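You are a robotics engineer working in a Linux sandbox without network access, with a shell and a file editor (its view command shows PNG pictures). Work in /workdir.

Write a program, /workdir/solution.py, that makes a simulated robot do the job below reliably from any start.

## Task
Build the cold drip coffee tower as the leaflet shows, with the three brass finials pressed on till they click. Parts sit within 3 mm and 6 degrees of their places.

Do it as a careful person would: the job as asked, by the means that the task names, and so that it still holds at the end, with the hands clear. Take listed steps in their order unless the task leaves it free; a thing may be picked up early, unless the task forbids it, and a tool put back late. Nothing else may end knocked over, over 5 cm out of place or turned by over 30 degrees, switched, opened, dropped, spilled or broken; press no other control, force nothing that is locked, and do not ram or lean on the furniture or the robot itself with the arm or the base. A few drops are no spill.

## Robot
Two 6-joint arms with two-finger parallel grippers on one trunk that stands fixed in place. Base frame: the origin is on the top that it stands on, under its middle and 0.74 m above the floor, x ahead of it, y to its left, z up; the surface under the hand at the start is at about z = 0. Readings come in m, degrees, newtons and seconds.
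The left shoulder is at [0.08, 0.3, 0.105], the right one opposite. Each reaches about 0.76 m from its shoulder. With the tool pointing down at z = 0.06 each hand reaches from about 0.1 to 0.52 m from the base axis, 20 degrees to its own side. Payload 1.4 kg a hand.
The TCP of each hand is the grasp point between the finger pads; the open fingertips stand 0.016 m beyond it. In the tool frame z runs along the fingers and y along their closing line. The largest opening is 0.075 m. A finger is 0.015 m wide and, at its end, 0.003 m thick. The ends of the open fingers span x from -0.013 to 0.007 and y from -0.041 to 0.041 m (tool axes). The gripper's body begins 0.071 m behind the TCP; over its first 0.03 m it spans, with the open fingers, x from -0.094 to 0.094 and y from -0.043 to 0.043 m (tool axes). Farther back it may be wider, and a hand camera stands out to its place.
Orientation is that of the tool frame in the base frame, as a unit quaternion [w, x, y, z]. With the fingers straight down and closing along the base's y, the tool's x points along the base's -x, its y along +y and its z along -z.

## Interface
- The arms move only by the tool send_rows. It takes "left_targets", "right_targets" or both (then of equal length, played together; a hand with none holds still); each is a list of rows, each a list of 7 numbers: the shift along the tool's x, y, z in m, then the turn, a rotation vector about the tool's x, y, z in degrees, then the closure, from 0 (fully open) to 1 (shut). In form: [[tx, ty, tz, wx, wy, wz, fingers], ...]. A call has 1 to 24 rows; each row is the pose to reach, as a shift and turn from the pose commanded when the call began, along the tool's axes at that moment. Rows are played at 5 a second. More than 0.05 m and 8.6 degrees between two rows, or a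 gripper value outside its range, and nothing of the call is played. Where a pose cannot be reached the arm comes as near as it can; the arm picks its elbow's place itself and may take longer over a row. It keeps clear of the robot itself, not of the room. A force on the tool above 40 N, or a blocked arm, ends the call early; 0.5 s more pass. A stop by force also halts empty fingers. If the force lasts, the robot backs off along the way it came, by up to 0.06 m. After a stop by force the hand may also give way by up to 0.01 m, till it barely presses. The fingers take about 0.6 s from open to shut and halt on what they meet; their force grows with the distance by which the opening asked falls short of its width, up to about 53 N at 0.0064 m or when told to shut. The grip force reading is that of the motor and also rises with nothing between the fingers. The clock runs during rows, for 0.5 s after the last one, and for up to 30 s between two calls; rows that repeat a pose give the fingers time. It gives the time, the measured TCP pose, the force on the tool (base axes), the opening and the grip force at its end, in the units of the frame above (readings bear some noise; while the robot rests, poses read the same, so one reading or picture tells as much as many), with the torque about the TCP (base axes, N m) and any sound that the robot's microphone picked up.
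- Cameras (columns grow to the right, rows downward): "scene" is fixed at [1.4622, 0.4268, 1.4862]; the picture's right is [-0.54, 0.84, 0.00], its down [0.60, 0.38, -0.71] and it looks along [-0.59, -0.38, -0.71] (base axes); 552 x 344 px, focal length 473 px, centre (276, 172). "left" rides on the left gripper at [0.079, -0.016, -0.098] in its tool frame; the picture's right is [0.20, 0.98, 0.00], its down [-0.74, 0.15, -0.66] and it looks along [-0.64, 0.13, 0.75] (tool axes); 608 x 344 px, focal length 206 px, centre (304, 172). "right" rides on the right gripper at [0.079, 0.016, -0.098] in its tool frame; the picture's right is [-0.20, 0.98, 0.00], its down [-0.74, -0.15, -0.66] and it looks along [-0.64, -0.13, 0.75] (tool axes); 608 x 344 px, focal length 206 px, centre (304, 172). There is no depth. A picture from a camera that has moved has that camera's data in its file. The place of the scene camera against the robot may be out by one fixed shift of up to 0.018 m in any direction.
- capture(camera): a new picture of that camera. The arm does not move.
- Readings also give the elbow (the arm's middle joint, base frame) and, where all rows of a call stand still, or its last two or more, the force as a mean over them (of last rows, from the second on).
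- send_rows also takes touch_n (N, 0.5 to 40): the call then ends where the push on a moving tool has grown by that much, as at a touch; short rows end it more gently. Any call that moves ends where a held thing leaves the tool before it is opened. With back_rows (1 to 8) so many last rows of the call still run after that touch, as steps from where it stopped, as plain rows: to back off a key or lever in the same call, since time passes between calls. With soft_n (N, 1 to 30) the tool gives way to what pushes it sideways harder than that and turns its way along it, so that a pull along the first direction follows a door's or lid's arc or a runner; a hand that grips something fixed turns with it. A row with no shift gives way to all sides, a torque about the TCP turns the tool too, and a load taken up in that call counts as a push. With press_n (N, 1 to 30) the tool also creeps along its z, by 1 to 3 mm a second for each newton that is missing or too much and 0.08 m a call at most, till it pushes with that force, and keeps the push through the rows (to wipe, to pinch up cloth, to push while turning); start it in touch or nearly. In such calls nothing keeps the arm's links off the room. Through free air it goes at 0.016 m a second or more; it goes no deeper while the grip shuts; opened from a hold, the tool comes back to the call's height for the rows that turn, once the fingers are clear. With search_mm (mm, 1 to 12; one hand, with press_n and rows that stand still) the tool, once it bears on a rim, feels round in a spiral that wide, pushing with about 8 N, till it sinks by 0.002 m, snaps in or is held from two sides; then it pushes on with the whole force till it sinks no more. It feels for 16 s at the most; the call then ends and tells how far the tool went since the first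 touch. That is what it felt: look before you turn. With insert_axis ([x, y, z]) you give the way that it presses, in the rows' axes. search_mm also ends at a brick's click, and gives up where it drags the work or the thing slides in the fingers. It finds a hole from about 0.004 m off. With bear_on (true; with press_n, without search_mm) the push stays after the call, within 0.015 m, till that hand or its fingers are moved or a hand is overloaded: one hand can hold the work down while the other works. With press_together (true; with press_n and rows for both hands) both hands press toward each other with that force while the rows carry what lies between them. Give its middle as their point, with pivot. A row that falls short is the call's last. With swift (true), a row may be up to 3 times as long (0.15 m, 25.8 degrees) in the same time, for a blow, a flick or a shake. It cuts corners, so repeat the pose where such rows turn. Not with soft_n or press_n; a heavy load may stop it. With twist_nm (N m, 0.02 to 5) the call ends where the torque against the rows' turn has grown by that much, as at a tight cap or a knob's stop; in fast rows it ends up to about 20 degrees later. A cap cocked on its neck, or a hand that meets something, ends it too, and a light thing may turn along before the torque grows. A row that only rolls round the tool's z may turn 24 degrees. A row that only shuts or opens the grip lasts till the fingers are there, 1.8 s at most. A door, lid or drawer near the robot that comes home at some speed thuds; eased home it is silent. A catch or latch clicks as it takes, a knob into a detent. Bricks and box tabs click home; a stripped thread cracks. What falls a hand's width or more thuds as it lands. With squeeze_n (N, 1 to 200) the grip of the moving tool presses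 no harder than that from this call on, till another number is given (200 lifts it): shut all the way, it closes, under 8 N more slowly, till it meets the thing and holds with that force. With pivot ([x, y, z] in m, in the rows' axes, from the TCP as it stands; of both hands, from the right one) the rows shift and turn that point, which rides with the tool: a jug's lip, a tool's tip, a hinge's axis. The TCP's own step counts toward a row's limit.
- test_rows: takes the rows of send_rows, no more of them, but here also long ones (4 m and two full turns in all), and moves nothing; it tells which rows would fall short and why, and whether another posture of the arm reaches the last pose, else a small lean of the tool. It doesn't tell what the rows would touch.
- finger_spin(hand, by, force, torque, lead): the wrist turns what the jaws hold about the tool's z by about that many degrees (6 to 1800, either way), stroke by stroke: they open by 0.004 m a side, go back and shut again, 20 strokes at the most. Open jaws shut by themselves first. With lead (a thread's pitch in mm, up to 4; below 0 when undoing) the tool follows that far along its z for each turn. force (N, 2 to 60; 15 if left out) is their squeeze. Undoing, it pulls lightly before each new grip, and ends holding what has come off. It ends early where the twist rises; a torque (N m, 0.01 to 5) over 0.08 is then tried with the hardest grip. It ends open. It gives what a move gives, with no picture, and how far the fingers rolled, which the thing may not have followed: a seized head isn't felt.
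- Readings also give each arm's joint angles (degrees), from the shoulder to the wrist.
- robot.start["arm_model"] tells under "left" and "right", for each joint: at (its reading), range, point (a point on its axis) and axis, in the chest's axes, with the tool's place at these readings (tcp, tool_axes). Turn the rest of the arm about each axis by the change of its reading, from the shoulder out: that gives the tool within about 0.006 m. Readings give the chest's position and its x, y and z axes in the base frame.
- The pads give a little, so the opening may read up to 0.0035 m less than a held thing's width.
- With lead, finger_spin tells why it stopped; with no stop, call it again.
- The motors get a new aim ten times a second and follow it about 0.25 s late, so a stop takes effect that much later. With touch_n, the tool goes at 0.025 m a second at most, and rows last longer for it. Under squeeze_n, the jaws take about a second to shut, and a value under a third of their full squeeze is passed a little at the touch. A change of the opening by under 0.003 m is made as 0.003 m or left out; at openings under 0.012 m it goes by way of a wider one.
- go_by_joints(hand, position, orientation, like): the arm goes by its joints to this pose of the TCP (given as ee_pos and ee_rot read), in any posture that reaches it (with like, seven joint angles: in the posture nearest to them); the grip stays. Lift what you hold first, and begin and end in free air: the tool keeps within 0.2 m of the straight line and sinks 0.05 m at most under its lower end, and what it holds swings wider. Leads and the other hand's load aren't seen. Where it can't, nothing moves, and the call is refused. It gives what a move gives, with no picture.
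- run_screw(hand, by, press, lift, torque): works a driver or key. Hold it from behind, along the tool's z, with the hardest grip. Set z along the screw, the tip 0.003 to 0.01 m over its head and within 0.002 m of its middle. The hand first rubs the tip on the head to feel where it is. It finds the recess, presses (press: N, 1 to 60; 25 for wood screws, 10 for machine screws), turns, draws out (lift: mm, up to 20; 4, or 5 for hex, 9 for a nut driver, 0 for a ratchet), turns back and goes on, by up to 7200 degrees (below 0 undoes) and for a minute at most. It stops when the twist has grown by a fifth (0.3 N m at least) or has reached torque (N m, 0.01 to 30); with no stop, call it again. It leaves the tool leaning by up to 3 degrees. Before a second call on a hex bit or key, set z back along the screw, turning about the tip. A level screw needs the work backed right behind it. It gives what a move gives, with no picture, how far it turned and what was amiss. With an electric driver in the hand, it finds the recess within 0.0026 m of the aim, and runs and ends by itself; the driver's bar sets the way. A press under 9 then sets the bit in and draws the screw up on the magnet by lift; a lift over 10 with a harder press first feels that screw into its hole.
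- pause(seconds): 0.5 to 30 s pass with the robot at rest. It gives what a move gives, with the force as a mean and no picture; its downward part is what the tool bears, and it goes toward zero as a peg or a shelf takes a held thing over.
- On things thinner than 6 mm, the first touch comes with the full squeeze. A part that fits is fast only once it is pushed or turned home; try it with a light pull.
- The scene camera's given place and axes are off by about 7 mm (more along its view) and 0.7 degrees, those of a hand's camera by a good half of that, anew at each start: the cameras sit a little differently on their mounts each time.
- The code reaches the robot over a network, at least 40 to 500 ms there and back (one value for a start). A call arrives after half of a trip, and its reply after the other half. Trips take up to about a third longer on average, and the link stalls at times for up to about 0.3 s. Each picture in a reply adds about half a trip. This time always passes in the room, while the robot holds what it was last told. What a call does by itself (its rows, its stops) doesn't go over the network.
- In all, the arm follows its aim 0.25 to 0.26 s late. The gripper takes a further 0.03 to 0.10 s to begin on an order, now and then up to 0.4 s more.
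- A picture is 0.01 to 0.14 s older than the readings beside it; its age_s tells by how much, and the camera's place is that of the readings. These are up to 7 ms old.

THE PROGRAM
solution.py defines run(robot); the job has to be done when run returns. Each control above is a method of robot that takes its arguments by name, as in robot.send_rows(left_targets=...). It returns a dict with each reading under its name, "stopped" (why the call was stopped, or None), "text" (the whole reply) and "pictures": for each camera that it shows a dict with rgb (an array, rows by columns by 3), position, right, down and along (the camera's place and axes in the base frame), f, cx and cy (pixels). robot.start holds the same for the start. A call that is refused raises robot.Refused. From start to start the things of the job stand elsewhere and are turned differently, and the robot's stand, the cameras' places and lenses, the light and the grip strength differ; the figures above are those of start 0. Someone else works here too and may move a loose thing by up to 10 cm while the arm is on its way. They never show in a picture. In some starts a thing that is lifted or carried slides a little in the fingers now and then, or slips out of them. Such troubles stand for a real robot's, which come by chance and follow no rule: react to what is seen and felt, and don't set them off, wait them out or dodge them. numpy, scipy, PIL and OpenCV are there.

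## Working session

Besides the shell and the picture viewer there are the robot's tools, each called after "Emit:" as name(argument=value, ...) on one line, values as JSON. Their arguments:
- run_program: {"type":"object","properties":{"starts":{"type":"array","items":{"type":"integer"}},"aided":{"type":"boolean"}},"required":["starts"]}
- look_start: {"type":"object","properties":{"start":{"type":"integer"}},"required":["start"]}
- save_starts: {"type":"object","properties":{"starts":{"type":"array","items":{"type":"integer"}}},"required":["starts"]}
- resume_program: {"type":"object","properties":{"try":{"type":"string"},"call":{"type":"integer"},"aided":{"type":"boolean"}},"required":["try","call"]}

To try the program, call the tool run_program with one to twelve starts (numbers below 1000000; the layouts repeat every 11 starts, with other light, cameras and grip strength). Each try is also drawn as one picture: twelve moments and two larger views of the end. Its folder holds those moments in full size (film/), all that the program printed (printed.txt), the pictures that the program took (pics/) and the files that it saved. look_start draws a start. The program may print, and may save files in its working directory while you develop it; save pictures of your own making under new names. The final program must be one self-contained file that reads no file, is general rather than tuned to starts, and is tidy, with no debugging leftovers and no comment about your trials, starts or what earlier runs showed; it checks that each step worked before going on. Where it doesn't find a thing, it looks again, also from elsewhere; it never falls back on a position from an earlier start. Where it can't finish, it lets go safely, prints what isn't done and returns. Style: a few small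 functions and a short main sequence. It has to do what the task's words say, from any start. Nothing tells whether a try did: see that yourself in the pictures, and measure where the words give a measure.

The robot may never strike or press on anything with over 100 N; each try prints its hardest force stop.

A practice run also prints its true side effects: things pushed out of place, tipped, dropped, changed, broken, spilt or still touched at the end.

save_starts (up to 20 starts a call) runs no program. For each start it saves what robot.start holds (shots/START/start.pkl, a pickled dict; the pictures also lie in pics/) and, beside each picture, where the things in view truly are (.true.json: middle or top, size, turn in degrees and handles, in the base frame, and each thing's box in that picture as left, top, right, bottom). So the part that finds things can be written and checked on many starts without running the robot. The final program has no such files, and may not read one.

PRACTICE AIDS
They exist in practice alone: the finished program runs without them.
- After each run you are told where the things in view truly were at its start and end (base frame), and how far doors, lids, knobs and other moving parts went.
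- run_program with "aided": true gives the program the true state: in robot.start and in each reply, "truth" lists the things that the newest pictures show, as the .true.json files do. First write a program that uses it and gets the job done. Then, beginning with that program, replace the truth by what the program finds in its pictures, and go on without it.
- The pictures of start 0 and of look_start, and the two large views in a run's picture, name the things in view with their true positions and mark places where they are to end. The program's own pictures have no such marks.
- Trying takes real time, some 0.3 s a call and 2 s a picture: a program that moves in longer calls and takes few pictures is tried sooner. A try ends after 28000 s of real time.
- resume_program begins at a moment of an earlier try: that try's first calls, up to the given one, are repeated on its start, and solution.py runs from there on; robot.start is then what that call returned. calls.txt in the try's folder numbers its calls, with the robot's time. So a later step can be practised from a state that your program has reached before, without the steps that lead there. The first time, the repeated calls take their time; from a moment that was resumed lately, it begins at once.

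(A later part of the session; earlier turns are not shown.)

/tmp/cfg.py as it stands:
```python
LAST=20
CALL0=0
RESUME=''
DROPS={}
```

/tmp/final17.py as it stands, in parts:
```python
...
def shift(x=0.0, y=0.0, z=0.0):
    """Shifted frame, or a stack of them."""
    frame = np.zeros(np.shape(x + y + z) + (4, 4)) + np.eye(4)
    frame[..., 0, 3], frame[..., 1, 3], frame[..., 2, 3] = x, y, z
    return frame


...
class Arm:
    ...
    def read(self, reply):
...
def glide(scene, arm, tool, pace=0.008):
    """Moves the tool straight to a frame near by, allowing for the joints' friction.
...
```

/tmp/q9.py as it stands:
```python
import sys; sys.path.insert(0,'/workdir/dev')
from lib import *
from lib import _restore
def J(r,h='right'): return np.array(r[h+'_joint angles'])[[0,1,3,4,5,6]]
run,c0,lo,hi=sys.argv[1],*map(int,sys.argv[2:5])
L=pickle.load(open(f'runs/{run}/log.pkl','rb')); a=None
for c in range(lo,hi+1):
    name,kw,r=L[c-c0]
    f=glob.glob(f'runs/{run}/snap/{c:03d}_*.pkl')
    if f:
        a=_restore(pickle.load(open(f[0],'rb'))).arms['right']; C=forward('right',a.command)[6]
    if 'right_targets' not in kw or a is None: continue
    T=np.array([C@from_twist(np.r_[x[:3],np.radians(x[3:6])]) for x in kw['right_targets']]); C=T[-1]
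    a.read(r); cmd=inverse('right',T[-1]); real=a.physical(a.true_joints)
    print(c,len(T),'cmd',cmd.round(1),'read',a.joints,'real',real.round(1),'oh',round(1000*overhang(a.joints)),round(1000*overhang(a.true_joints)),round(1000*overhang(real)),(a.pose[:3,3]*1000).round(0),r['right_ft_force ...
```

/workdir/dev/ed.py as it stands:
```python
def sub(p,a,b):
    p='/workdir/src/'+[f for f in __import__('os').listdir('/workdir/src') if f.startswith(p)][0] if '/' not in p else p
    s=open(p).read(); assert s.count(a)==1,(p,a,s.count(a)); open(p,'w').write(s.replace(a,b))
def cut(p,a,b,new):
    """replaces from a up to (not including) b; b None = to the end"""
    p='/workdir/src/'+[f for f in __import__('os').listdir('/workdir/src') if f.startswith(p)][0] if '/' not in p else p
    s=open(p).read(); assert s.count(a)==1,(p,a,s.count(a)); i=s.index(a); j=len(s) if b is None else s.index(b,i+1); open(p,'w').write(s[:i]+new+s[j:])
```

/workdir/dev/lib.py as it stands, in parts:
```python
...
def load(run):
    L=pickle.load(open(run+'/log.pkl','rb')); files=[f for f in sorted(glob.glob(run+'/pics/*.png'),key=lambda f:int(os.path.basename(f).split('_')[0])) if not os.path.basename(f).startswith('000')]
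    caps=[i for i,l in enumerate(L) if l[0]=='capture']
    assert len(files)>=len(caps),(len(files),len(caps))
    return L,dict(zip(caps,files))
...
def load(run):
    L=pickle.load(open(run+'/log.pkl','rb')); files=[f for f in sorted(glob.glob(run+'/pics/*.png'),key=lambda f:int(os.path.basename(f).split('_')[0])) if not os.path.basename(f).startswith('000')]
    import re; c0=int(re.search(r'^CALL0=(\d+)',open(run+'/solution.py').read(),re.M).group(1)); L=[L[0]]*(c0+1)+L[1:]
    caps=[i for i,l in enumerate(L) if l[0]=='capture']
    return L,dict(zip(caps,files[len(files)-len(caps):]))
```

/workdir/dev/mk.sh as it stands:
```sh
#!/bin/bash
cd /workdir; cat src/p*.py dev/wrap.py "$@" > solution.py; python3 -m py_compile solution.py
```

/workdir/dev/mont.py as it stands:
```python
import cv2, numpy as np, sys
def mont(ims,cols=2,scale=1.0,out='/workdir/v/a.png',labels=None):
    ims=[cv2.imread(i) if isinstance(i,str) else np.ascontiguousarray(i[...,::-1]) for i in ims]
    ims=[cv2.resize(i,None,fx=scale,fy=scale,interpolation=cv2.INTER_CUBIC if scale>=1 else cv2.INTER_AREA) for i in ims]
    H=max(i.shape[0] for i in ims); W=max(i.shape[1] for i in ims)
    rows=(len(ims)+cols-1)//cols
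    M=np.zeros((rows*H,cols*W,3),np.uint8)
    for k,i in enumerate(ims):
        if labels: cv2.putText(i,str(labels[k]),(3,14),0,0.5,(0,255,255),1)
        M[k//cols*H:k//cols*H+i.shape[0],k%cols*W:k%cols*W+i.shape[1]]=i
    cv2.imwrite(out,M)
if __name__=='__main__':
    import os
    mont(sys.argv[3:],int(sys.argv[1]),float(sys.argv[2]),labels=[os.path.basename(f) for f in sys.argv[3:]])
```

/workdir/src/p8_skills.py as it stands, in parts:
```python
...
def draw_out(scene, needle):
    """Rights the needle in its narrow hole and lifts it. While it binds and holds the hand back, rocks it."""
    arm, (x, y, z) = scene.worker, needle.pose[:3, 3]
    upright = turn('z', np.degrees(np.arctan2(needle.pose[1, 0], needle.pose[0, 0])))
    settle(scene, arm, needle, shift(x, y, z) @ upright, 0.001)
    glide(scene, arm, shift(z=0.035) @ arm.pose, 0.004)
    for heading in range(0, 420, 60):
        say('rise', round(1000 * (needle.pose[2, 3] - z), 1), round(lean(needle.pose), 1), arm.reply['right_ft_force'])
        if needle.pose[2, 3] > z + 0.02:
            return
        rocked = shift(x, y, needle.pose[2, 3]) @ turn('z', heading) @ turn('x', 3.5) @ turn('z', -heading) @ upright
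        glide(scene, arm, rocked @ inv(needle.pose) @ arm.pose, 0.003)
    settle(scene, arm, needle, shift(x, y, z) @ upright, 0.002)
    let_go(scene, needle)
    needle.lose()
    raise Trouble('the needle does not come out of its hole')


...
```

```bash
cd /workdir; cat src/p5*; cat dev/show.py | head -30
```

```text
# ---------------------------------------------------------------- planning

KEEP_OUT = 0.032  # the arms refuse to come closer than this to the robot's other parts
LEVER = np.array([7, 7, 6, 4, 3, 2]) * MM  # about how far a degree of each joint moves the hand
# What stands on the table, in groups that are sought together; and what stands in the rack, and where.
INVENTORY = [['base', 'shelf', 'shelf'], ['rack', 'leaflet'], ['drip dish', 'funnel', 'filter', 'spreader', 'lid'],
             ['carafe', 'coffee cylinder', 'globe']]
STOCK = [(kind, shift(x, y, z))
         for kind, y, z in (('dark post', 0, 0.022), ('pale post', 0.05, 0.008), ('finial', -0.05, 0.022))
         for x in (-0.026, 0.024, 0.074)] + [('needle', shift(-0.074, 0, 0.004))]


class Scene:
    def __init__(self, robot):
        self.robot, self.reply, self.belief, self.site = robot, robot.start, Belief(), None
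        self.ground = []  # places that are known to be on the table
        self.clicks = self.knocks = self.failures = 0
        self.arms = {hand: Arm(self.belief, hand, robot.start) for hand in MIRROR}
        self.worker = self.arms['right']  # the left arm works only to fetch what this one cannot get at
        self.mast = Mast(self.belief, robot.start['pictures']['scene'])
        self.safe_height = 0.27  # above all that may stand where it is not believed to
        self.things = [Thing(self.belief, kind) for kinds in INVENTORY for kind in kinds]
        rack, = self.every('rack')
        rack.put(self.belief, np.eye(4), np.zeros(6))
        for kind, offset in STOCK:
            self.things.append(Thing(self.belief, kind, offset))
            self.things[-1].put(rack, offset, spread(1.5, 1, 1, 0))
        rack.parent = None

    def stand_as(self, reply):
        for arm in self.arms.values():
            arm.read(reply)

    def every(self, *kinds):
        return [thing for thing in self.things if thing.kind in kinds]

    def gap(self, thing, poses):
        """How far a thing would keep from all others in a pose, or in each of a stack of them."""
        return np.min([other.shape.distance(carry(inv(other.pose) @ poses, thing.shape.dots)).min(-1)
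                       for other in self.things if other.known and other is not thing], axis=0)

    def solids(self):
        """Owner, shape and pose of all that is known to stand in the room."""
        solids = [(thing, thing.shape, thing.pose) for thing in self.things if thing.known]
        for arm in self.arms.values():
            solids += [(arm, shape, pose) for shape, pose in arm.bodies(arm.physical(arm.true_joints))]
            solids += [(arm, STAND, MIRROR[arm.hand]), (arm.fingers, arm.fingers.shape, arm.pose)]
        return solids + [(None, POLE, np.eye(4))]


class Space:
    """The room as one arm meets it. What its tool carries may come as close as it likes to the things touched.

    What rides on a lost thing is avoided where it was last. Postures in which the step has gone wrong count for
    less, and after repeated failures the ease is scattered, so that another way gets its turn.
    """

    def __init__(self, scene, arm, touched=(), carried=None, expected=()):
        held = [(thing.shape, inv(arm.pose) @ thing.pose) for thing in (arm.fingers, arm.load) if thing]
        astray = [thing for thing in scene.things if not thing.known and thing.parent and thing.root.hints]
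        self.arm, self.carried, self.safe_height = arm, carried or held, 0.2 if astray else scene.safe_height
        solids = [solid for solid in scene.solids() if solid[0] not in (arm, arm.fingers, arm.load or arm)]
        solids += [(thing, thing.shape, thing.pose) for thing in astray]
        solids += [(None, shape, pose) for shape, pose in expected]
        self.owners, self.touched, self.scatter = [solid[0] for solid in solids], touched, 0.4 * (scene.failures > 1)
        self.obstacles = [(shape, inv(pose)) for _, shape, pose in solids]
        self.balls = np.array([[*carry(pose, shape.middle[None])[0], shape.radius] for _, shape, pose in solids])
        self.robot = np.array([owner not in scene.things for owner in self.owners])
        self.untouched = np.array([owner not in touched for owner in self.owners])

    def nearest(self, shape, pose, gap, which, more=()):
        """Lowers the gap, for a stack of poses of a shape, to its distance from some of the obstacles."""
        middle = carry(pose, shape.middle[None])
        near = (norm(middle - self.balls[:, :3], axis=2) < self.balls[:, 3] + shape.radius + gap[:, None]).any(0)
        for solid, into in [*itertools.compress(self.obstacles, near & which), *more]:
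            close = solid.box_distance(carry(into, middle)[:, 0]) < shape.radius + np.maximum(gap, 0)
            if close.any():
                dots = carry((into @ pose)[close], shape.dots)
                gap[close] = np.minimum(gap[close], solid.distance(dots, np.maximum(gap[close, None], 1e-6)).min(1))
        return gap

    def gaps(self, joints):
        """For a stack of postures: the gap to the nearest thing (0.03 at most), and that to the table.

        The wrist also keeps away from the shoulder's axis, where the arm would swing round.
        """
        arm, real = self.arm, self.arm.physical(joints)
        bodies = arm.bodies(real, self.carried)
        gap = np.minimum(np.minimum(overhang(real), overhang(joints)) - 0.025, 0.03)
        for shape, pose in arm.bodies(real - arm.true_joints + arm.joints, self.carried):
            gap = self.nearest(shape, pose, gap + KEEP_OUT, self.robot) - KEEP_OUT
        own = [(STAND, MIRROR[arm.hand]), (bodies[0][0], inv(bodies[0][1]))]
        for number, (shape, pose) in enumerate(bodies):
            avoided = ~self.robot & (self.untouched | (number < len(LINKS)))
            gap = self.nearest(shape, pose, gap, avoided, own * (number > 1))
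        return gap, np.min([carry(pose, shape.corners)[..., 2].min(1) for shape, pose in bodies[1:]], axis=0)

    def ease(self, tools):
        """How easily rows of tool frames are reached: 1 or more is ample, below 0 is impossible."""
        joints = self.arm.reach(tools)
        ease = np.fmin(self.arm.headroom(joints).min(-1) / 2.5, (overhang(joints) - 0.02) / 0.06).min(1)
        if (ease > 0).any():
            gap, height = self.gaps(joints[ease > 0].reshape(-1, 6))
            least = np.minimum(gap, np.where(height > 0.001, np.inf, height - 0.001)).reshape(-1, tools.shape[1]).min(1)
            ease[ease > 0] = np.minimum(ease[ease > 0], least / 0.015)
        for posture in self.arm.setbacks:
            ease[(abs(joints - posture) < 15).all(-1).any(-1)] *= 0.7
        return (np.minimum(ease, 1) + 0.1 * np.minimum(ease, 2)) * RANDOM.uniform(1 - self.scatter, 1, len(ease))

    def open_view(self, eye, target, spare, unless=()):
        """Whether nothing but the things named stands between the eye and what lies within spare of the target."""
        line = np.linspace(eye, target + unit(eye - target) * spare, 40)
        near = (norm(line[:, None] - self.balls[:, :3], axis=2) < self.balls[:, 3]).any(0)
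        near &= [owner not in unless for owner in self.owners]
        return all(solid.distance(carry(into, line)).min() > 0.004
                   for solid, into in itertools.compress(self.obstacles, near))


def off_centre(cameras, target):
    """How far a point lies from the part of the picture that the fingers leave free; 1 is that part's border."""
    right, down, ahead = np.einsum('ni,nij->jn', unit(target - cameras[:, :3, 3]), cameras[:, :3, :3])
    return np.hypot(right / 0.75, (down + 0.33) / 0.28) + 9 * (ahead < 0)


def between(start, end, step):
    return np.linspace(start, end, 2 + int(norm((end - start) * LEVER) / step))


def route(space, start, goal):
    """Postures to pass through, well clear of things and, away from the ends, above all loose parts."""
    ends = np.array([start, goal])
    (end_gaps, end_heights), end_places = space.gaps(ends), space.arm.frames(ends)[6][:, :2, 3]

    def free_part(line):
        gap, height = space.gaps(line)
        away = norm((line[:, None] - ends) * LEVER, axis=2)
        aside = norm(space.arm.frames(line)[6][:, None, :2, 3] - end_places, axis=2)
        free = ((gap > np.minimum(0.027 * care, (end_gaps + 0.2 * care * away).min(1) - 0.001))
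                & (height > np.minimum(space.safe_height, (end_heights + 0.7 * care * aside).min(1) - 0.003)))
        return line[:len(line) if free.all() else free.argmin()]

    def passable(first, last):
        line = between(first, last, 0.015)
        return len(free_part(line[1::4])) == len(line[1::4]) and len(free_part(line)) == len(line)

    for care in (1, 0.6, 0.3):
        path = [start, goal] if passable(start, goal) else grow_trees(free_part, ends)
        if path:
            break
    else:
        raise Unreachable('no free way for the arm')
    for _ in range(40 * (len(path) > 2)):
        first, last = np.sort(RANDOM.choice(len(path) - 1, 2, replace=len(path) < 3))
        cut = [path[i] + (path[i + 1] - path[i]) * np.clip(RANDOM.uniform(-0.4, 1.4), 0, 1) for i in (first, last)]
        if first < last and passable(*cut):
            path = path[:first + 1] + cut + path[last + 1:]
            path = path[:1] + [joints for before, joints in zip(path, path[1:]) if norm(joints - before) > 1e-6]
    return path


def grow_trees(free_part, ends):
    """Grows a random tree from each end until the two meet; each node is the path that leads to it."""
    low = np.maximum(ends.min(0) - [35, 50, 60, 40, 25, 25], LIMITS[0] + 8)
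    high = np.minimum(ends.max(0) + [35, 15, 25, 30, 25, 25], LIMITS[1] - 5)
    trees = [[[ends[0]]], [[ends[1]]]]
    for attempt in range(250):
        aim = RANDOM.uniform(low, high)
        for side, length in ((attempt % 2, 12), (1 - attempt % 2, None)):
            nearest = min(trees[side], key=lambda path: norm((path[-1] - aim) * LEVER))
            line = between(nearest[-1], aim, 0.015)[1:]
            reached = free_part(line[:length])
            if not len(reached):
                break
            trees[side].append(nearest + [reached[-1]])
            if length is None and len(reached) == len(line):
                return trees[0][-1] + trees[1][-1][-2::-1]
            aim = reached[-1]
    return None


def viewpoint(space, target, distance, slope, across=None, spare=0.05, unless=()):
    """A posture from which the camera sees the target from about that far and at about that slope.

    The line of sight is square to the direction across, if one is given.
    """
    arm, found = space.arm, []
    low, high = np.array([[-120, -70, 25, -70, 28, -105], [150 if arm.hand == 'right' else 105, 70, 155, 84, 152, 105]])

    def seeing(joints):
        tools = arm.frames(joints)[6]
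        cameras = arm.camera_at(tools)
        sight, astray = target - cameras[:, :3, 3], off_centre(cameras, target)
        cost = (2 * abs(np.log(norm(sight, axis=1) / distance)) + astray ** 2
                + abs(np.degrees(np.arcsin(-unit(sight)[:, 2])) - slope) / 25
                + 0.6 * norm((joints - arm.true_joints) * LEVER, axis=1))
        if across is not None:
            cost += 1.5 * (unit(sight[:, :2]) @ unit(across[:2])) ** 2
        usable = (astray < 0.9) & (np.minimum(tools[:, 2, 3], cameras[:, 2, 3] - 0.02) > space.safe_height)
        order = np.argsort(cost)
        order = order[usable[order]]
        for first in range(0, min(len(order), 900), 60):
            some = order[first:first + 60]
            gap, height = space.gaps(joints[some])
            for index in some[(gap >= 0.025) & (height > space.safe_height) & (arm.headroom(joints[some]).min(1) > 1)]:
                if space.open_view(cameras[index, :3, 3], target, spare, unless):
                    yield joints[index]

    for scatter in (None, 14, 9, 5):
        trials = (RANDOM.choice(found, 4000) + RANDOM.normal(0, scatter, (4000, 6)) if found
                  else RANDOM.uniform(low, high, (30000, 6)))
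        found = list(itertools.islice(seeing(np.clip([*found, *trials], low, high)), 12))
    if not found:
        raise Unreachable('no place to look from')
    return found[0]


import sys,glob,os
sys.path.insert(0,'/workdir/dev')
from mont import mont
run=glob.glob('/workdir/runs/'+sys.argv[1])[0]; cols=int(sys.argv[2]); sc=float(sys.argv[3])
files=[f for f in sorted(glob.glob(run+'/pics/*.png'),key=lambda f:int(os.path.basename(f).split('_')[0])) if not os.path.basename(f).startswith('000')]
caps=[int(l.split()[0]) for l in open(run+'/calls.txt') if 'capture' in l]
c0=int((__import__("re").search(r"^CALL0=(\d+)",open(run+"/solution.py").read(),8) or [0,0])[1]); caps=[c for c in caps if c>c0]; d=dict(zip(caps,files[-len(caps):] if c0 else files)); want=[]
for a in sys.argv[4:]:
    if '-' in a: lo,hi=map(int,a.split('-')); want+=[c for c in caps if lo<=c<=hi]
    else: want.append(min(caps,key=lambda c:abs(c-int(a))))
mont([d[c] for c in want],cols,sc,labels=want)
```

```bash
cd /workdir; export OMP_NUM_THREADS=1; cat > /tmp/q20.py <<'E'
import sys,pickle,numpy as np
run,lo,hi=sys.argv[1],int(sys.argv[2]),int(sys.argv[3])
L=pickle.load(open(f'/workdir/runs/{run}/log.pkl','rb'))
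for c in range(lo,hi+1):
    name,kw,r=L[c]
    rows=kw.get('right_targets')
    print(c,name,len(rows) if rows else '', np.round(rows[-1],4) if rows else '', r.get('right_ee_pos'), r.get('right_joint angles'), r.get('right_ft_force'), r.get('right_ft_torque'), r.get('right_opening'), r.get('stopped'))
E
python3 /tmp/q20.py 075_start221 823 833; echo; python3 /tmp/q20.py 075_start232 804 814; echo;  python3 /tmp/q20.py 075_start199 842 850; python3 dev/show.py 075_start221 2 1.3 822 824 838
```

```text
823 send_rows 3 [ 0.0208  0.0052  0.0043 -0.9582 -0.2837 -1.6487  0.4933] [0.0738, -0.7036, 0.1801] [-90.8, -13.7, 0.0, 153.0, -51.5, 82.4, -3.5] [-0.6, 1.9, 0.6] [0.03, 0.02, 0.02] 0.038 None
824 capture   None None None None None None
825 send_rows 2 [ 1.380e-02  1.000e-04 -1.500e-03 -3.495e-01  3.026e-01 -7.953e-01
  4.933e-01] [0.0736, -0.7019, 0.1668] [-91.0, -11.8, 0.0, 154.8, -54.6, 81.7, -4.5] [-0.3, 2.3, 0.6] [0.09, 0.0, -0.03] 0.038 None
826 send_rows 2 [-0. -0.  0. -0. -0. -0.  1.] [0.0734, -0.7021, 0.1665] [-91.0, -11.6, 0.0, 154.9, -55.0, 81.7, -4.8] [-0.3, 0.0, 0.7] [0.09, -0.04, -0.01] 0.0183 None
827 send_rows 1 [ 2.0000e-04 -3.1000e-03 -3.0000e-03 -1.4100e-01 -1.1604e+00  1.5106e+00
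  1.0000e+00] [0.0698, -0.6999, 0.167] [-92.3, -11.5, 0.0, 155.7, -56.8, 80.2, -3.3] [1.6, -1.0, 0.2] [0.04, -0.03, -0.08] 0.0183 None
828 send_rows 9 [-0.0394 -0.002   0.0014  0.0209 -0.3957 -0.0557  1.    ] [0.0701, -0.6986, 0.1934] [-92.2, -18.0, 0.0, 150.9, -43.9, 80.3, -3.5] [0.1, -0.1, -0.8] [-0.02, 0.0, 0.03] 0.0183 stopped in row 9 (right hand): the arm was blocked; the commanded pose is now the measured one
829 send_rows 5 [-2.03e-02 -1.00e-03 -4.00e-04 -2.00e-04 -9.00e-04  5.50e-03  1.00e+00] [0.0703, -0.6972, 0.2098] [-92.2, -20.8, 0.0, 148.0, -37.7, 80.3, -3.5] [0.1, -0.5, -2.0] [-0.08, 0.05, -0.01] 0.0183 None
830 send_rows   [0.0705, -0.6972, 0.2098] [-92.1, -20.8, 0.0, 148.0, -37.7, 80.3, -3.5] [-0.3, 0.0, -0.8] [0.03, 0.01, 0.03] 0.0183 None
831 go_by_joints   [0.0703, -0.6965, 0.2059] [-92.2, -20.8, 0.0, 148.0, -36.9, 80.3, -3.5] [0.7, 0.8, -0.4] [-0.04, 0.01, -0.05] 0.0183 None
832 send_rows 24 [ -0.3376   0.3437  -0.2708 -48.1754  -1.7408  17.5576   1.    ] [0.4003, -0.3783, 0.5147] [3.3, -16.7, 0.0, 75.6, 24.8, 128.0, 7.2] [0.4, 0.1, -1.3] [0.0, -0.07, -0.02] 0.0183 None
833 send_rows 24 [ -0.0371   0.0382  -0.1786 -24.8729  13.7843  -1.6081   1.    ] [0.2622, -0.2527, 0.5455] [58.3, -14.2, 0.0, 38.5, 73.9, 156.2, 16.6] [-1.0, 0.5, 3.3] [-0.04, 0.07, -0.02] 0.0183 None

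804 capture   None None None None None None
805 send_rows 1 [ 0.005   0.0028 -0.0011 -0.4214  0.2027 -0.0476  0.4933] [0.0745, -0.6984, 0.1744] [-89.8, -15.1, 0.0, 153.7, -49.2, 84.4, -4.0] [-0.9, 1.7, 1.2] [0.05, 0.03, 0.01] 0.0378 None
806 send_rows 2 [ 1.030e-02 -2.000e-04 -3.000e-04  3.805e-01 -1.495e-01  3.490e-02
  4.933e-01] [0.0745, -0.6977, 0.1641] [-89.7, -13.2, 0.0, 155.4, -52.9, 84.6, -4.0] [-0.1, 0.2, 2.9] [0.09, -0.03, 0.04] 0.0378 None
807 send_rows 2 [ 0. -0.  0. -0. -0. -0.  1.] [0.0735, -0.6981, 0.1638] [-89.8, -12.9, 0.0, 155.5, -53.4, 84.7, -4.0] [-1.2, -0.2, 1.3] [0.07, 0.04, 0.04] 0.0189 None
808 send_rows 4 [ 1.0000e-04 -4.0000e-03 -3.7000e-03 -1.8080e-01 -1.4178e+00  1.4393e+00
  1.0000e+00] [0.0698, -0.694, 0.1642] [-91.1, -12.8, 0.0, 157.3, -57.0, 83.3, -2.6] [-0.1, 0.6, 1.7] [-0.01, 0.01, 0.02] 0.0189 None
809 send_rows 9 [-0.0392 -0.0016  0.0011  0.0154 -0.3971 -0.045   1.    ] [0.0693, -0.6915, 0.1889] [-91.3, -19.6, 0.0, 152.6, -43.4, 83.0, -2.5] [-0.3, 0.3, -0.4] [0.02, 0.0, 0.03] 0.0189 stopped in row 9 (right hand): the arm was blocked; the commanded pose is now the measured one
810 send_rows 6 [-2.02e-02 -8.00e-04 -5.00e-04 -1.00e-04 -2.00e-04  1.70e-03  1.00e+00] [0.0698, -0.69, 0.2003] [-91.2, -22.2, 0.0, 149.7, -36.5, 83.1, -2.7] [1.3, 0.6, -0.8] [0.0, 0.01, 0.0] 0.0189 stopped in row 6 (right hand): the arm was blocked; the commanded pose is now the measured one
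811 send_rows   [0.0698, -0.69, 0.2003] [-91.2, -22.2, 0.0, 149.7, -36.5, 83.1, -2.7] [-0.4, -0.4, 0.6] [-0.03, 0.02, 0.01] 0.0189 None
812 go_by_joints   [0.0691, -0.6895, 0.1962] [-91.3, -22.2, 0.0, 149.7, -35.8, 83.2, -2.8] [0.6, -1.9, 1.0] [0.0, 0.03, -0.05] 0.0189 None
813 send_rows 24 [ -0.3597   0.3043  -0.3051 -49.9585   0.5992  16.3944   1.    ] [0.3593, -0.361, 0.547] [9.9, -14.6, 0.0, 59.6, 41.0, 134.6, 10.0] [-1.2, -1.7, -4.2] [-0.01, -0.07, 0.04] 0.0189 None
814 send_rows 24 [ -0.0278   0.0176  -0.1127 -16.7302   7.522    3.3397   1.    ] [0.2692, -0.2857, 0.5719] [47.2, -11.9, 0.0, 32.2, 69.5, 153.8, 15.3] [1.6, -1.8, -1.4] [0.05, -0.02, 0.05] 0.0189 None

842 send_rows 1 [ 3.800e-03 -1.000e-04 -3.800e-03 -1.145e-01  6.610e-01 -4.040e-01
  4.933e-01] [0.0739, -0.7007, 0.1774] [-91.0, -14.6, 0.0, 153.1, -49.4, 81.4, -4.8] [0.4, -0.8, -1.5] [-0.04, -0.01, -0.02] 0.0376 None
843 send_rows 2 [ 0.0112  0.0015  0.0016  0.4191 -0.4078 -0.1044  0.4933] [0.0737, -0.7013, 0.166] [-90.7, -11.8, 0.0, 155.0, -54.9, 82.2, -4.8] [0.2, 1.2, 1.0] [0.03, 0.02, -0.02] 0.0376 None
844 send_rows 2 [ 0. -0.  0. -0. -0. -0.  1.] [0.0735, -0.7015, 0.1661] [-90.8, -11.7, 0.0, 155.0, -54.9, 82.1, -4.7] [-0.5, -1.0, 1.0] [0.08, 0.01, -0.01] 0.0183 None
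845 send_rows 4 [ 2.0000e-04 -2.7000e-03 -4.4000e-03 -7.9500e-02 -1.7202e+00  1.1021e+00
  1.0000e+00] [0.07, -0.6984, 0.1666] [-92.1, -11.2, 0.0, 156.7, -58.9, 80.6, -3.6] [0.6, -1.7, 1.3] [0.03, 0.01, -0.03] 0.0183 None
846 send_rows 1 [-1.700e-03  1.700e-03 -8.000e-04  9.140e-02 -2.508e-01  1.753e-01
  1.000e+00] [0.0715, -0.6977, 0.1665] [-91.8, -11.4, 0.0, 156.7, -58.6, 80.8, -3.6] [0.1, -2.0, -1.0] [-0.02, 0.01, 0.0] 0.0183 None
847 send_rows 9 [-3.72e-02 -2.20e-03  1.60e-03  4.80e-03 -8.06e-02 -8.00e-04  1.00e+00] [0.072, -0.6955, 0.1961] [-91.6, -18.6, 0.0, 152.1, -45.9, 81.1, -3.5] [0.0, 1.0, -1.2] [-0.07, 0.02, 0.0] 0.0183 None
848 send_rows 6 [-2.04e-02 -1.10e-03  0.00e+00 -1.00e-04 -1.00e-03  7.10e-03  1.00e+00] [0.0725, -0.6951, 0.2168] [-91.5, -21.7, 0.0, 148.6, -39.1, 81.2, -3.5] [0.3, -0.2, -3.5] [-0.08, 0.0, 0.0] 0.0183 None
849 capture   None None None None None None
850 send_rows 24 [ -0.3561   0.3043  -0.3148 -55.0816   5.1866  17.7723   1.    ] [0.3579, -0.3214, 0.5342] [18.4, -17.0, 0.0, 63.7, 41.0, 136.1, 9.7] [0.4, -2.0, -4.6] [-0.02, -0.08, 0.05] 0.0183 None
```

```bash
cd /workdir; export OMP_NUM_THREADS=1; ls runs/075_start232/snap | tail -12; python3 /tmp/q9.py 075_start232 0 797 812; python3 /tmp/q9.py 075_start221 0 817 831; grep -n -A22 "def physical" src/p3*; cat dev/go.py
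```

```text
step08_352.pkl
step09_393.pkl
step10_418.pkl
step11_455.pkl
step12_485.pkl
step13_521.pkl
step14_564.pkl
step15_613.pkl
step16_658.pkl
step17_704.pkl
step18_757.pkl
step19_796.pkl
803 3 cmd [-89.9 -15.3 153.6 -49.1  84.6  -3.8] read [-89.9 -15.6 153.1 -48.5  84.7  -3.9] real [-79.2 -12.2 154.3 -44.7  94.8  -1.2] oh 233 229 235 [ 120. -690.  133.] [-1.0, 1.9, 1.5] 
805 1 cmd [-89.6 -14.7 154.4 -50.2  84.5  -3.9] read [-89.8 -15.1 153.7 -49.2  84.4  -4. ] real [-78.9 -11.5 154.8 -45.6  94.5  -1.1] oh 232 229 235 [ 122. -689.  127.] [-0.9, 1.7, 1.2] 
806 2 cmd [-89.6 -12.4 156.  -54.3  84.9  -3.9] read [-89.7 -13.2 155.4 -52.9  84.6  -4. ] real [-78.8  -9.4 156.4 -49.3  94.7  -1.1] oh 231 228 234 [ 122. -688.  117.] [-0.1, 0.2, 2.9] 
807 2 cmd [-89.6 -12.4 156.  -54.3  84.9  -3.9] read [-89.8 -12.9 155.5 -53.4  84.7  -4. ] real [-78.9  -9.1 156.5 -49.8  94.8  -1.1] oh 232 228 234 [ 121. -688.  117.] [-1.2, -0.2, 1.3] 
808 4 cmd [-91.2 -12.2 157.5 -57.5  83.1  -2.2] read [-91.1 -12.8 157.3 -57.   83.3  -2.6] real [-79.9  -9.1 158.4 -53.5  93.7  -0. ] oh 227 223 228 [ 117. -685.  118.] [-0.1, 0.6, 1.7] 
809 9 cmd [-91.1 -19.8 152.  -44.8  83.1  -2.2] read [-91.3 -19.6 152.6 -43.4  83.   -2.5] real [-80.1 -16.5 154.1 -39.7  93.4   0.4] oh 226 222 228 [ 117. -682.  141.] [-0.3, 0.3, -0.4] 
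810 6 cmd [-91.1 -22.9 148.8 -38.4  83.1  -2.2] read [-91.2 -22.2 149.7 -36.5  83.1  -2.7] real [-80.  -19.3 151.3 -32.7  93.4   0.4] oh 225 222 228 [ 117. -681.  153.] [1.3, 0.6, -0.8] 
823 3 cmd [-90.3 -13.5 152.8 -51.3  82.7  -4. ] read [-90.8 -13.7 153.  -51.5  82.4  -3.5] real [-82.2 -11.6 154.6 -46.2  90.2  -1.6] oh 237 233 236 [ 112. -692.  132.] [-0.6, 1.9, 0.6] 
825 2 cmd [-90.7 -11.1 154.7 -55.3  82.   -4.8] read [-91.  -11.8 154.8 -54.6  81.7  -4.5] real [-82.4  -9.5 156.5 -49.5  89.5  -1.6] oh 235 231 234 [ 112. -689.  118.] [-0.3, 2.3, 0.6] 
826 2 cmd [-90.7 -11.1 154.7 -55.3  82.   -4.8] read [-91.  -11.6 154.9 -55.   81.7  -4.8] real [-82.4  -9.3 156.6 -49.9  89.5  -2. ] oh 235 231 234 [ 112. -690.  117.] [-0.3, 0.0, 0.7] 
827 1 cmd [-92.  -10.8 155.9 -58.   80.5  -3.1] read [-92.3 -11.5 155.7 -56.8  80.2  -3.3] real [-83.6  -9.3 157.5 -51.7  88.1  -0.7] oh 233 229 231 [ 109. -688.  118.] [1.6, -1.0, 0.2] 
828 9 cmd [-91.9 -18.2 150.5 -45.5  80.5  -3.1] read [-92.2 -18.  150.9 -43.9  80.3  -3.5] real [-83.6 -16.2 152.9 -38.7  88.1  -0.7] oh 233 229 231 [ 109. -687.  144.] [0.1, -0.1, -0.8] 
829 5 cmd [-91.9 -21.3 147.3 -39.2  80.5  -3. ] read [-92.2 -20.8 148.  -37.7  80.3  -3.5] real [-83.6 -19.2 150.1 -32.4  88.1  -0.6] oh 232 228 231 [ 109. -686.  160.] [0.1, -0.5, -2.0] 
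207:    def physical(self, joints):
208-        """The angles that the links really take, on the unshifted stand, to bring the tool where it is believed."""
209-        real = inverse(self.hand, self.frames(joints)[6])
210-        return np.where((abs(real - joints) < 45).all(-1, keepdims=True), real, joints)
211-
212-    def bodies(self, real, carried=()):
213-        """Shapes and frames of the links at their real angles, and of things that ride on the tool."""
214-        frames = forward(self.hand, real)
215-        return ([(shape, frames[number] @ MIRROR[self.hand]) for number, shape in LINKS]
216-                + [(shape, frames[6] @ grip) for shape, grip in carried])
217-
218-    def camera_at(self, tools):
219-        return tools @ inv(self.pose) @ self.camera.pose
220-
221-
"""python3 dev/go.py LAST [run step]: builds solution.py for the truth-started test, optionally resumed"""
import sys,glob,base64,zlib,os
os.chdir('/workdir'); last=int(sys.argv[1]); res,call='',0
if len(sys.argv)>2:
    f=glob.glob(f'runs/{sys.argv[2]}/snap/step{int(sys.argv[3]):02d}_*.pkl')[0]; call=int(f.split('_')[-1][:-4])
    res=base64.b64encode(zlib.compress(open(f,'rb').read())).decode(); print('resume',sys.argv[2],'call',call)
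open('/tmp/cfg.py','w').write(f'LAST={last}\nCALL0={call}\nRESUME={res!r}\nDROPS={os.environ.get("DROPS","{}")}\n')
os.system('dev/mk.sh /tmp/cfg.py dev/s2.py '+os.environ.get('EXTRA',''))
```

```bash
cd /workdir; export OMP_NUM_THREADS=1; cat > /tmp/e1.py <<'E'
exec(open('/workdir/dev/ed.py').read())
sub('p8',"glide(scene, arm, shift(z=0.035) @ arm.pose, 0.004)","glide(scene, arm, shift(z=0.035) @ arm.pose, 0.002)")
E
python3 /tmp/e1.py; python3 dev/go.py 20 075_start232 19
```

```text
resume 075_start232 call 796
```

Emit:
resume_program(try="075_start232", call=796)

```text
start 232: the program ran to its end; ended at 1377 s after 75 calls; force stops 0; side effects: none; picture: runs/076_start232/film.png
truly, at the start (base frame, m): tower base middle [0.219, -0.272, 0.012], turned 81.0 degrees; drip dish middle [0.428, -0.171, 0.008], turned 99.0 degrees; small carafe middle [0.303, -0.104, 0.044], turned 74.0 degrees; white funnel middle [0.204, -0.096, 0.012], turned 115.0 degrees; pale post middle [0.241, -0.617, 0.091], turned 99.0 degrees; dark post middle [0.249, -0.667, 0.091], turned 99.0 degrees; pale post middle [0.191, -0.625, 0.091], turned 99.0 degrees; dark post middle [0.199, -0.675, 0.091], turned 99.0 degrees; pale post middle [0.142, -0.633, 0.091], turned 99.0 degrees; dark post middle [0.15, -0.683, 0.091], turned 99.0 degrees; tower shelf middle [0.403, -0.516, 0.006], turned 101.0 degrees; tower shelf middle [0.165, -0.475, 0.006], turned 93.0 degrees; coffee cylinder middle [0.436, 0.003, 0.048], turned 103.0 degrees; red spreader middle [0.189, 0.018, 0.01], turned 89.0 degrees; water globe middle [0.397, 0.11, 0.049], turned 104.0 degrees; globe lid middle [0.193, 0.134, 0.009], turned 58.0 degrees
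truly, at the end (base frame, m): tower base middle [0.258, -0.262, 0.012], turned 58.0 degrees; drip dish middle [0.272, -0.27, 0.027], turned 85.0 degrees; small carafe middle [0.272, -0.272, 0.066], turned 73.0 degrees; white funnel middle [0.272, -0.271, 0.114], turned 69.0 degrees; pale post middle [0.269, -0.338, 0.093], turned 105.0 degrees; dark post middle [0.269, -0.338, 0.23], turned -122.0 degrees; pale post middle [0.215, -0.234, 0.093], turned 162.0 degrees; dark post middle [0.333, -0.239, 0.23], turned -123.0 degrees; pale post middle [0.333, -0.239, 0.093], turned -108.0 degrees; dark post middle [0.215, -0.234, 0.23], turned -106.0 degrees; tower shelf middle [0.258, -0.261, 0.282], turned 57.0 degrees; tower shelf middle [0.258, -0.262, 0.155], turned 57.0 degrees; coffee cylinder middle [0.272, -0.271, 0.189], turned 73.0 degrees; steel filter middle [0.272, -0.271, 0.196], turned 42.0 degrees; red spreader middle [0.273, -0.271, 0.239], turned 23.0 degrees; water globe middle [0.273, -0.271, 0.321], turned 58.0 degrees
needle: stopped in row 18 (right hand): the arm was blocked; the commanded pose is now the measured one
undone []
cpu 17 real 719
```

```bash
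cd /workdir; export OMP_NUM_THREADS=1; cut -c1-200 runs/076_start232/say.txt | head -20; python3 /tmp/q9.py 076_start232 796 797 815; python3 dev/show.py 076_start232 2 1.3 802 804
```

```text
[796 0s 597r] STEP needle
[798 1249s 601r] choose needle [84.      1.1796  0.4876] [ 0.1186 -0.6889  0.0038] 2
[802 1260s 607r] pick [ nan 0.57] [-0.4  0.1 36.9 -2.3  0.4  5.7]
[804 1261s 608r] pick [ nan 0.81] [ 0.4  0.9 15.   2.   1.8 -2.5]
[808 1265s 610r] closed 0.0189 [-0.6  0.  -0.3  2.1 -0.8  3. ]
[811 1272s 615r] STOPPED stopped in row 18 (right hand): the arm was blocked; the commanded pose is now the measured one
[811 1272s 615r] TROUBLE needle stopped in row 18 (right hand): the arm was blocked; the commanded pose is now the measured one 
[814 1275s 617r] renewed [ 0.   0.  -0.2 -0.8  0.   0.1]
[820 1296s 632r] hover [ nan 0.51 0.97 0.69] [  6.2   1.1 130.5] 3.5 sd [0.8 5.2 1.6] lag [-0.3 -0.3  0.5 -0.9 -0.4  0.1]
[825 1301s 637r] near [ nan 0.57 0.97 0.84] [  0.1   3.  107.2] 0.5 sd [0.6 3.5 1.2] lag [-0.4 -0.7  0.8 -1.6 -0.  -0.5]
[828 1307s 643r] slide? [0.52 0.56 0.56 0.57 0.19 0.52 0.1  0.12] 1.5
[828 1307s 643r] near2 [ nan 0.52 0.77 0.76] [ -2.9   1.3 108.6] 1.7 sd [0.9 1.1 0.6] lag [-0.3 -0.6  1.  -1.7 -0.  -0.5]
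[833 1313s 648r] near [ nan 0.54 0.75 0.56] [  0.7   0.6 113.4] 1.6 sd [1.1 1.3 0.6] lag [-0.5  0.6 -1.5  0.7 -0.3  0.5]
[837 1320s 654r] near2 [ nan 0.55 0.78 0.87] [  5.1   4.2 112.9] 3.1 sd [0.5 0.8 0.6] lag [-0.4  0.5 -1.   0.2 -0.2  0.3]
[842 1324s 658r] near [ nan 0.51 0.82 0.95] [  1.6  -2.3 106.8] 2.0 sd [0.7 1.  0.8] lag [-0.2 -0.1  0.2 -0.9  0.  -0.2]
[846 1332s 664r] near2 [ nan 0.53 0.9  0.76] [ -0.6  -1.1 106. ] 2.0 sd [0.4 0.5 0.4] lag [-0.3 -0.1  0.1 -0.9  0.  -0.2]
[849 1335s 668r] down [ nan 0.57 0.83 0.51] [-3.9 -1.2 96.7] 2.0 sd [0.8 0.9 0.6] lag [-0.2 -0.1 -0.1 -0.5  0.2  0. ]
[852 1339s 677r] down [0.37 0.57 0.87 0.48] [-2.   0.9 62.8] 0.4 sd [0.8 0.9 0.6] lag [-0.3  0.1 -0.7  0.5  0.4  0.4]
[855 1343s 689r] down [0.53 0.48 0.69 0.49] [-0.1 -1.6 33.3] 0.4 sd [0.5 0.2 0.3] lag [-0.8  0.  -0.3 -0.6 -0.2 -1.2]
[858 1347s 699r] down [0.6  0.29 0.82 0.6 ] [-2.1  0.4  7. ] 1.7 sd [0.7 0.6 0.6] lag [-0.3 -0.2  0.6  0.9  0.3 -0.4]
803 3 cmd [-90.1 -14.9 153.5 -49.6  84.3  -3.8] read [-90.  -15.5 152.9 -48.4  84.3  -3.7] real [-79.3 -12.2 154.1 -44.6  94.3  -1. ] oh 233 230 236 [ 120. -691.  133.] [-1.2, -0.1, 2.9] 
805 1 cmd [-90.1 -14.2 154.4 -51.   84.   -4.1] read [-90.  -14.5 153.9 -50.2  84.1  -4.2] real [-79.1 -11.  155.1 -46.5  94.2  -1.4] oh 233 229 235 [ 121. -689.  126.] [-0.1, 0.0, -2.2] 
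806 2 cmd [-90.2 -12.4 155.6 -54.1  84.   -3.5] read [-90.2 -13.  155.  -52.8  84.1  -3.8] real [-79.3  -9.4 156.1 -49.1  94.2  -1. ] oh 233 229 235 [ 120. -689.  118.] [-0.8, 0.0, 0.1] 
807 1 cmd [-89.9 -12.  155.7 -54.7  84.   -3.5] read [-90.2 -12.6 155.2 -53.5  83.8  -3.8] real [-79.3  -9.  156.3 -49.8  93.9  -1. ] oh 233 229 235 [ 121. -689.  117.] [0.2, -0.6, 2.3] 
808 2 cmd [-89.9 -12.  155.7 -54.7  84.   -3.5] read [-90.  -12.6 155.3 -53.7  84.   -3.8] real [-79.1  -8.9 156.4 -50.   94.1  -1.1] oh 233 229 235 [ 122. -689.  117.] [-1.7, -0.2, 1.9] 
809 4 cmd [-91.4 -11.7 157.3 -57.9  82.4  -2. ] read [-91.1 -12.1 156.8 -57.1  82.9  -2.7] real [-80.   -8.5 158.  -53.5  93.2  -0.2] oh 229 225 231 [ 118. -687.  117.] [-0.4, 0.8, 1.2] 
810 1 cmd [-91.6 -12.3 157.3 -57.5  82.   -1.5] read [-91.4 -12.2 157.  -57.4  82.6  -2. ] real [-80.3  -8.6 158.2 -53.8  93.    0.4] oh 228 225 230 [ 118. -687.  117.] [-0.3, -1.7, -0.2] 
811 18 cmd [-91.6 -19.6 151.9 -45.1  82.   -1.5] read [-91.7 -19.2 152.4 -44.   81.9  -2.2] real [-80.6 -16.2 154.  -40.3  92.3   0.5] oh 227 223 229 [ 117. -684.  142.] [0.0, -0.1, -0.8] 
812 5 cmd [-91.6 -22.7 148.6 -38.8  82.   -1.4] read [-91.8 -22.  149.6 -38.   81.8  -2.2] real [-80.7 -19.3 151.3 -34.1  92.2   0.6] oh 226 223 228 [ 117. -683.  158.] [0.0, 0.1, -2.1] 
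815 24 cmd [ 17.6 -13.3  62.8  35.6 142.2  13.3] read [ 13.3 -12.   60.6  40.9 138.1  17.5] real [  9.8  -6.9  59.9  44.  133.9  19.1] oh 183 184 221 [ 418. -345.  497.] [-0.8, -0.7, -3.0] 
```

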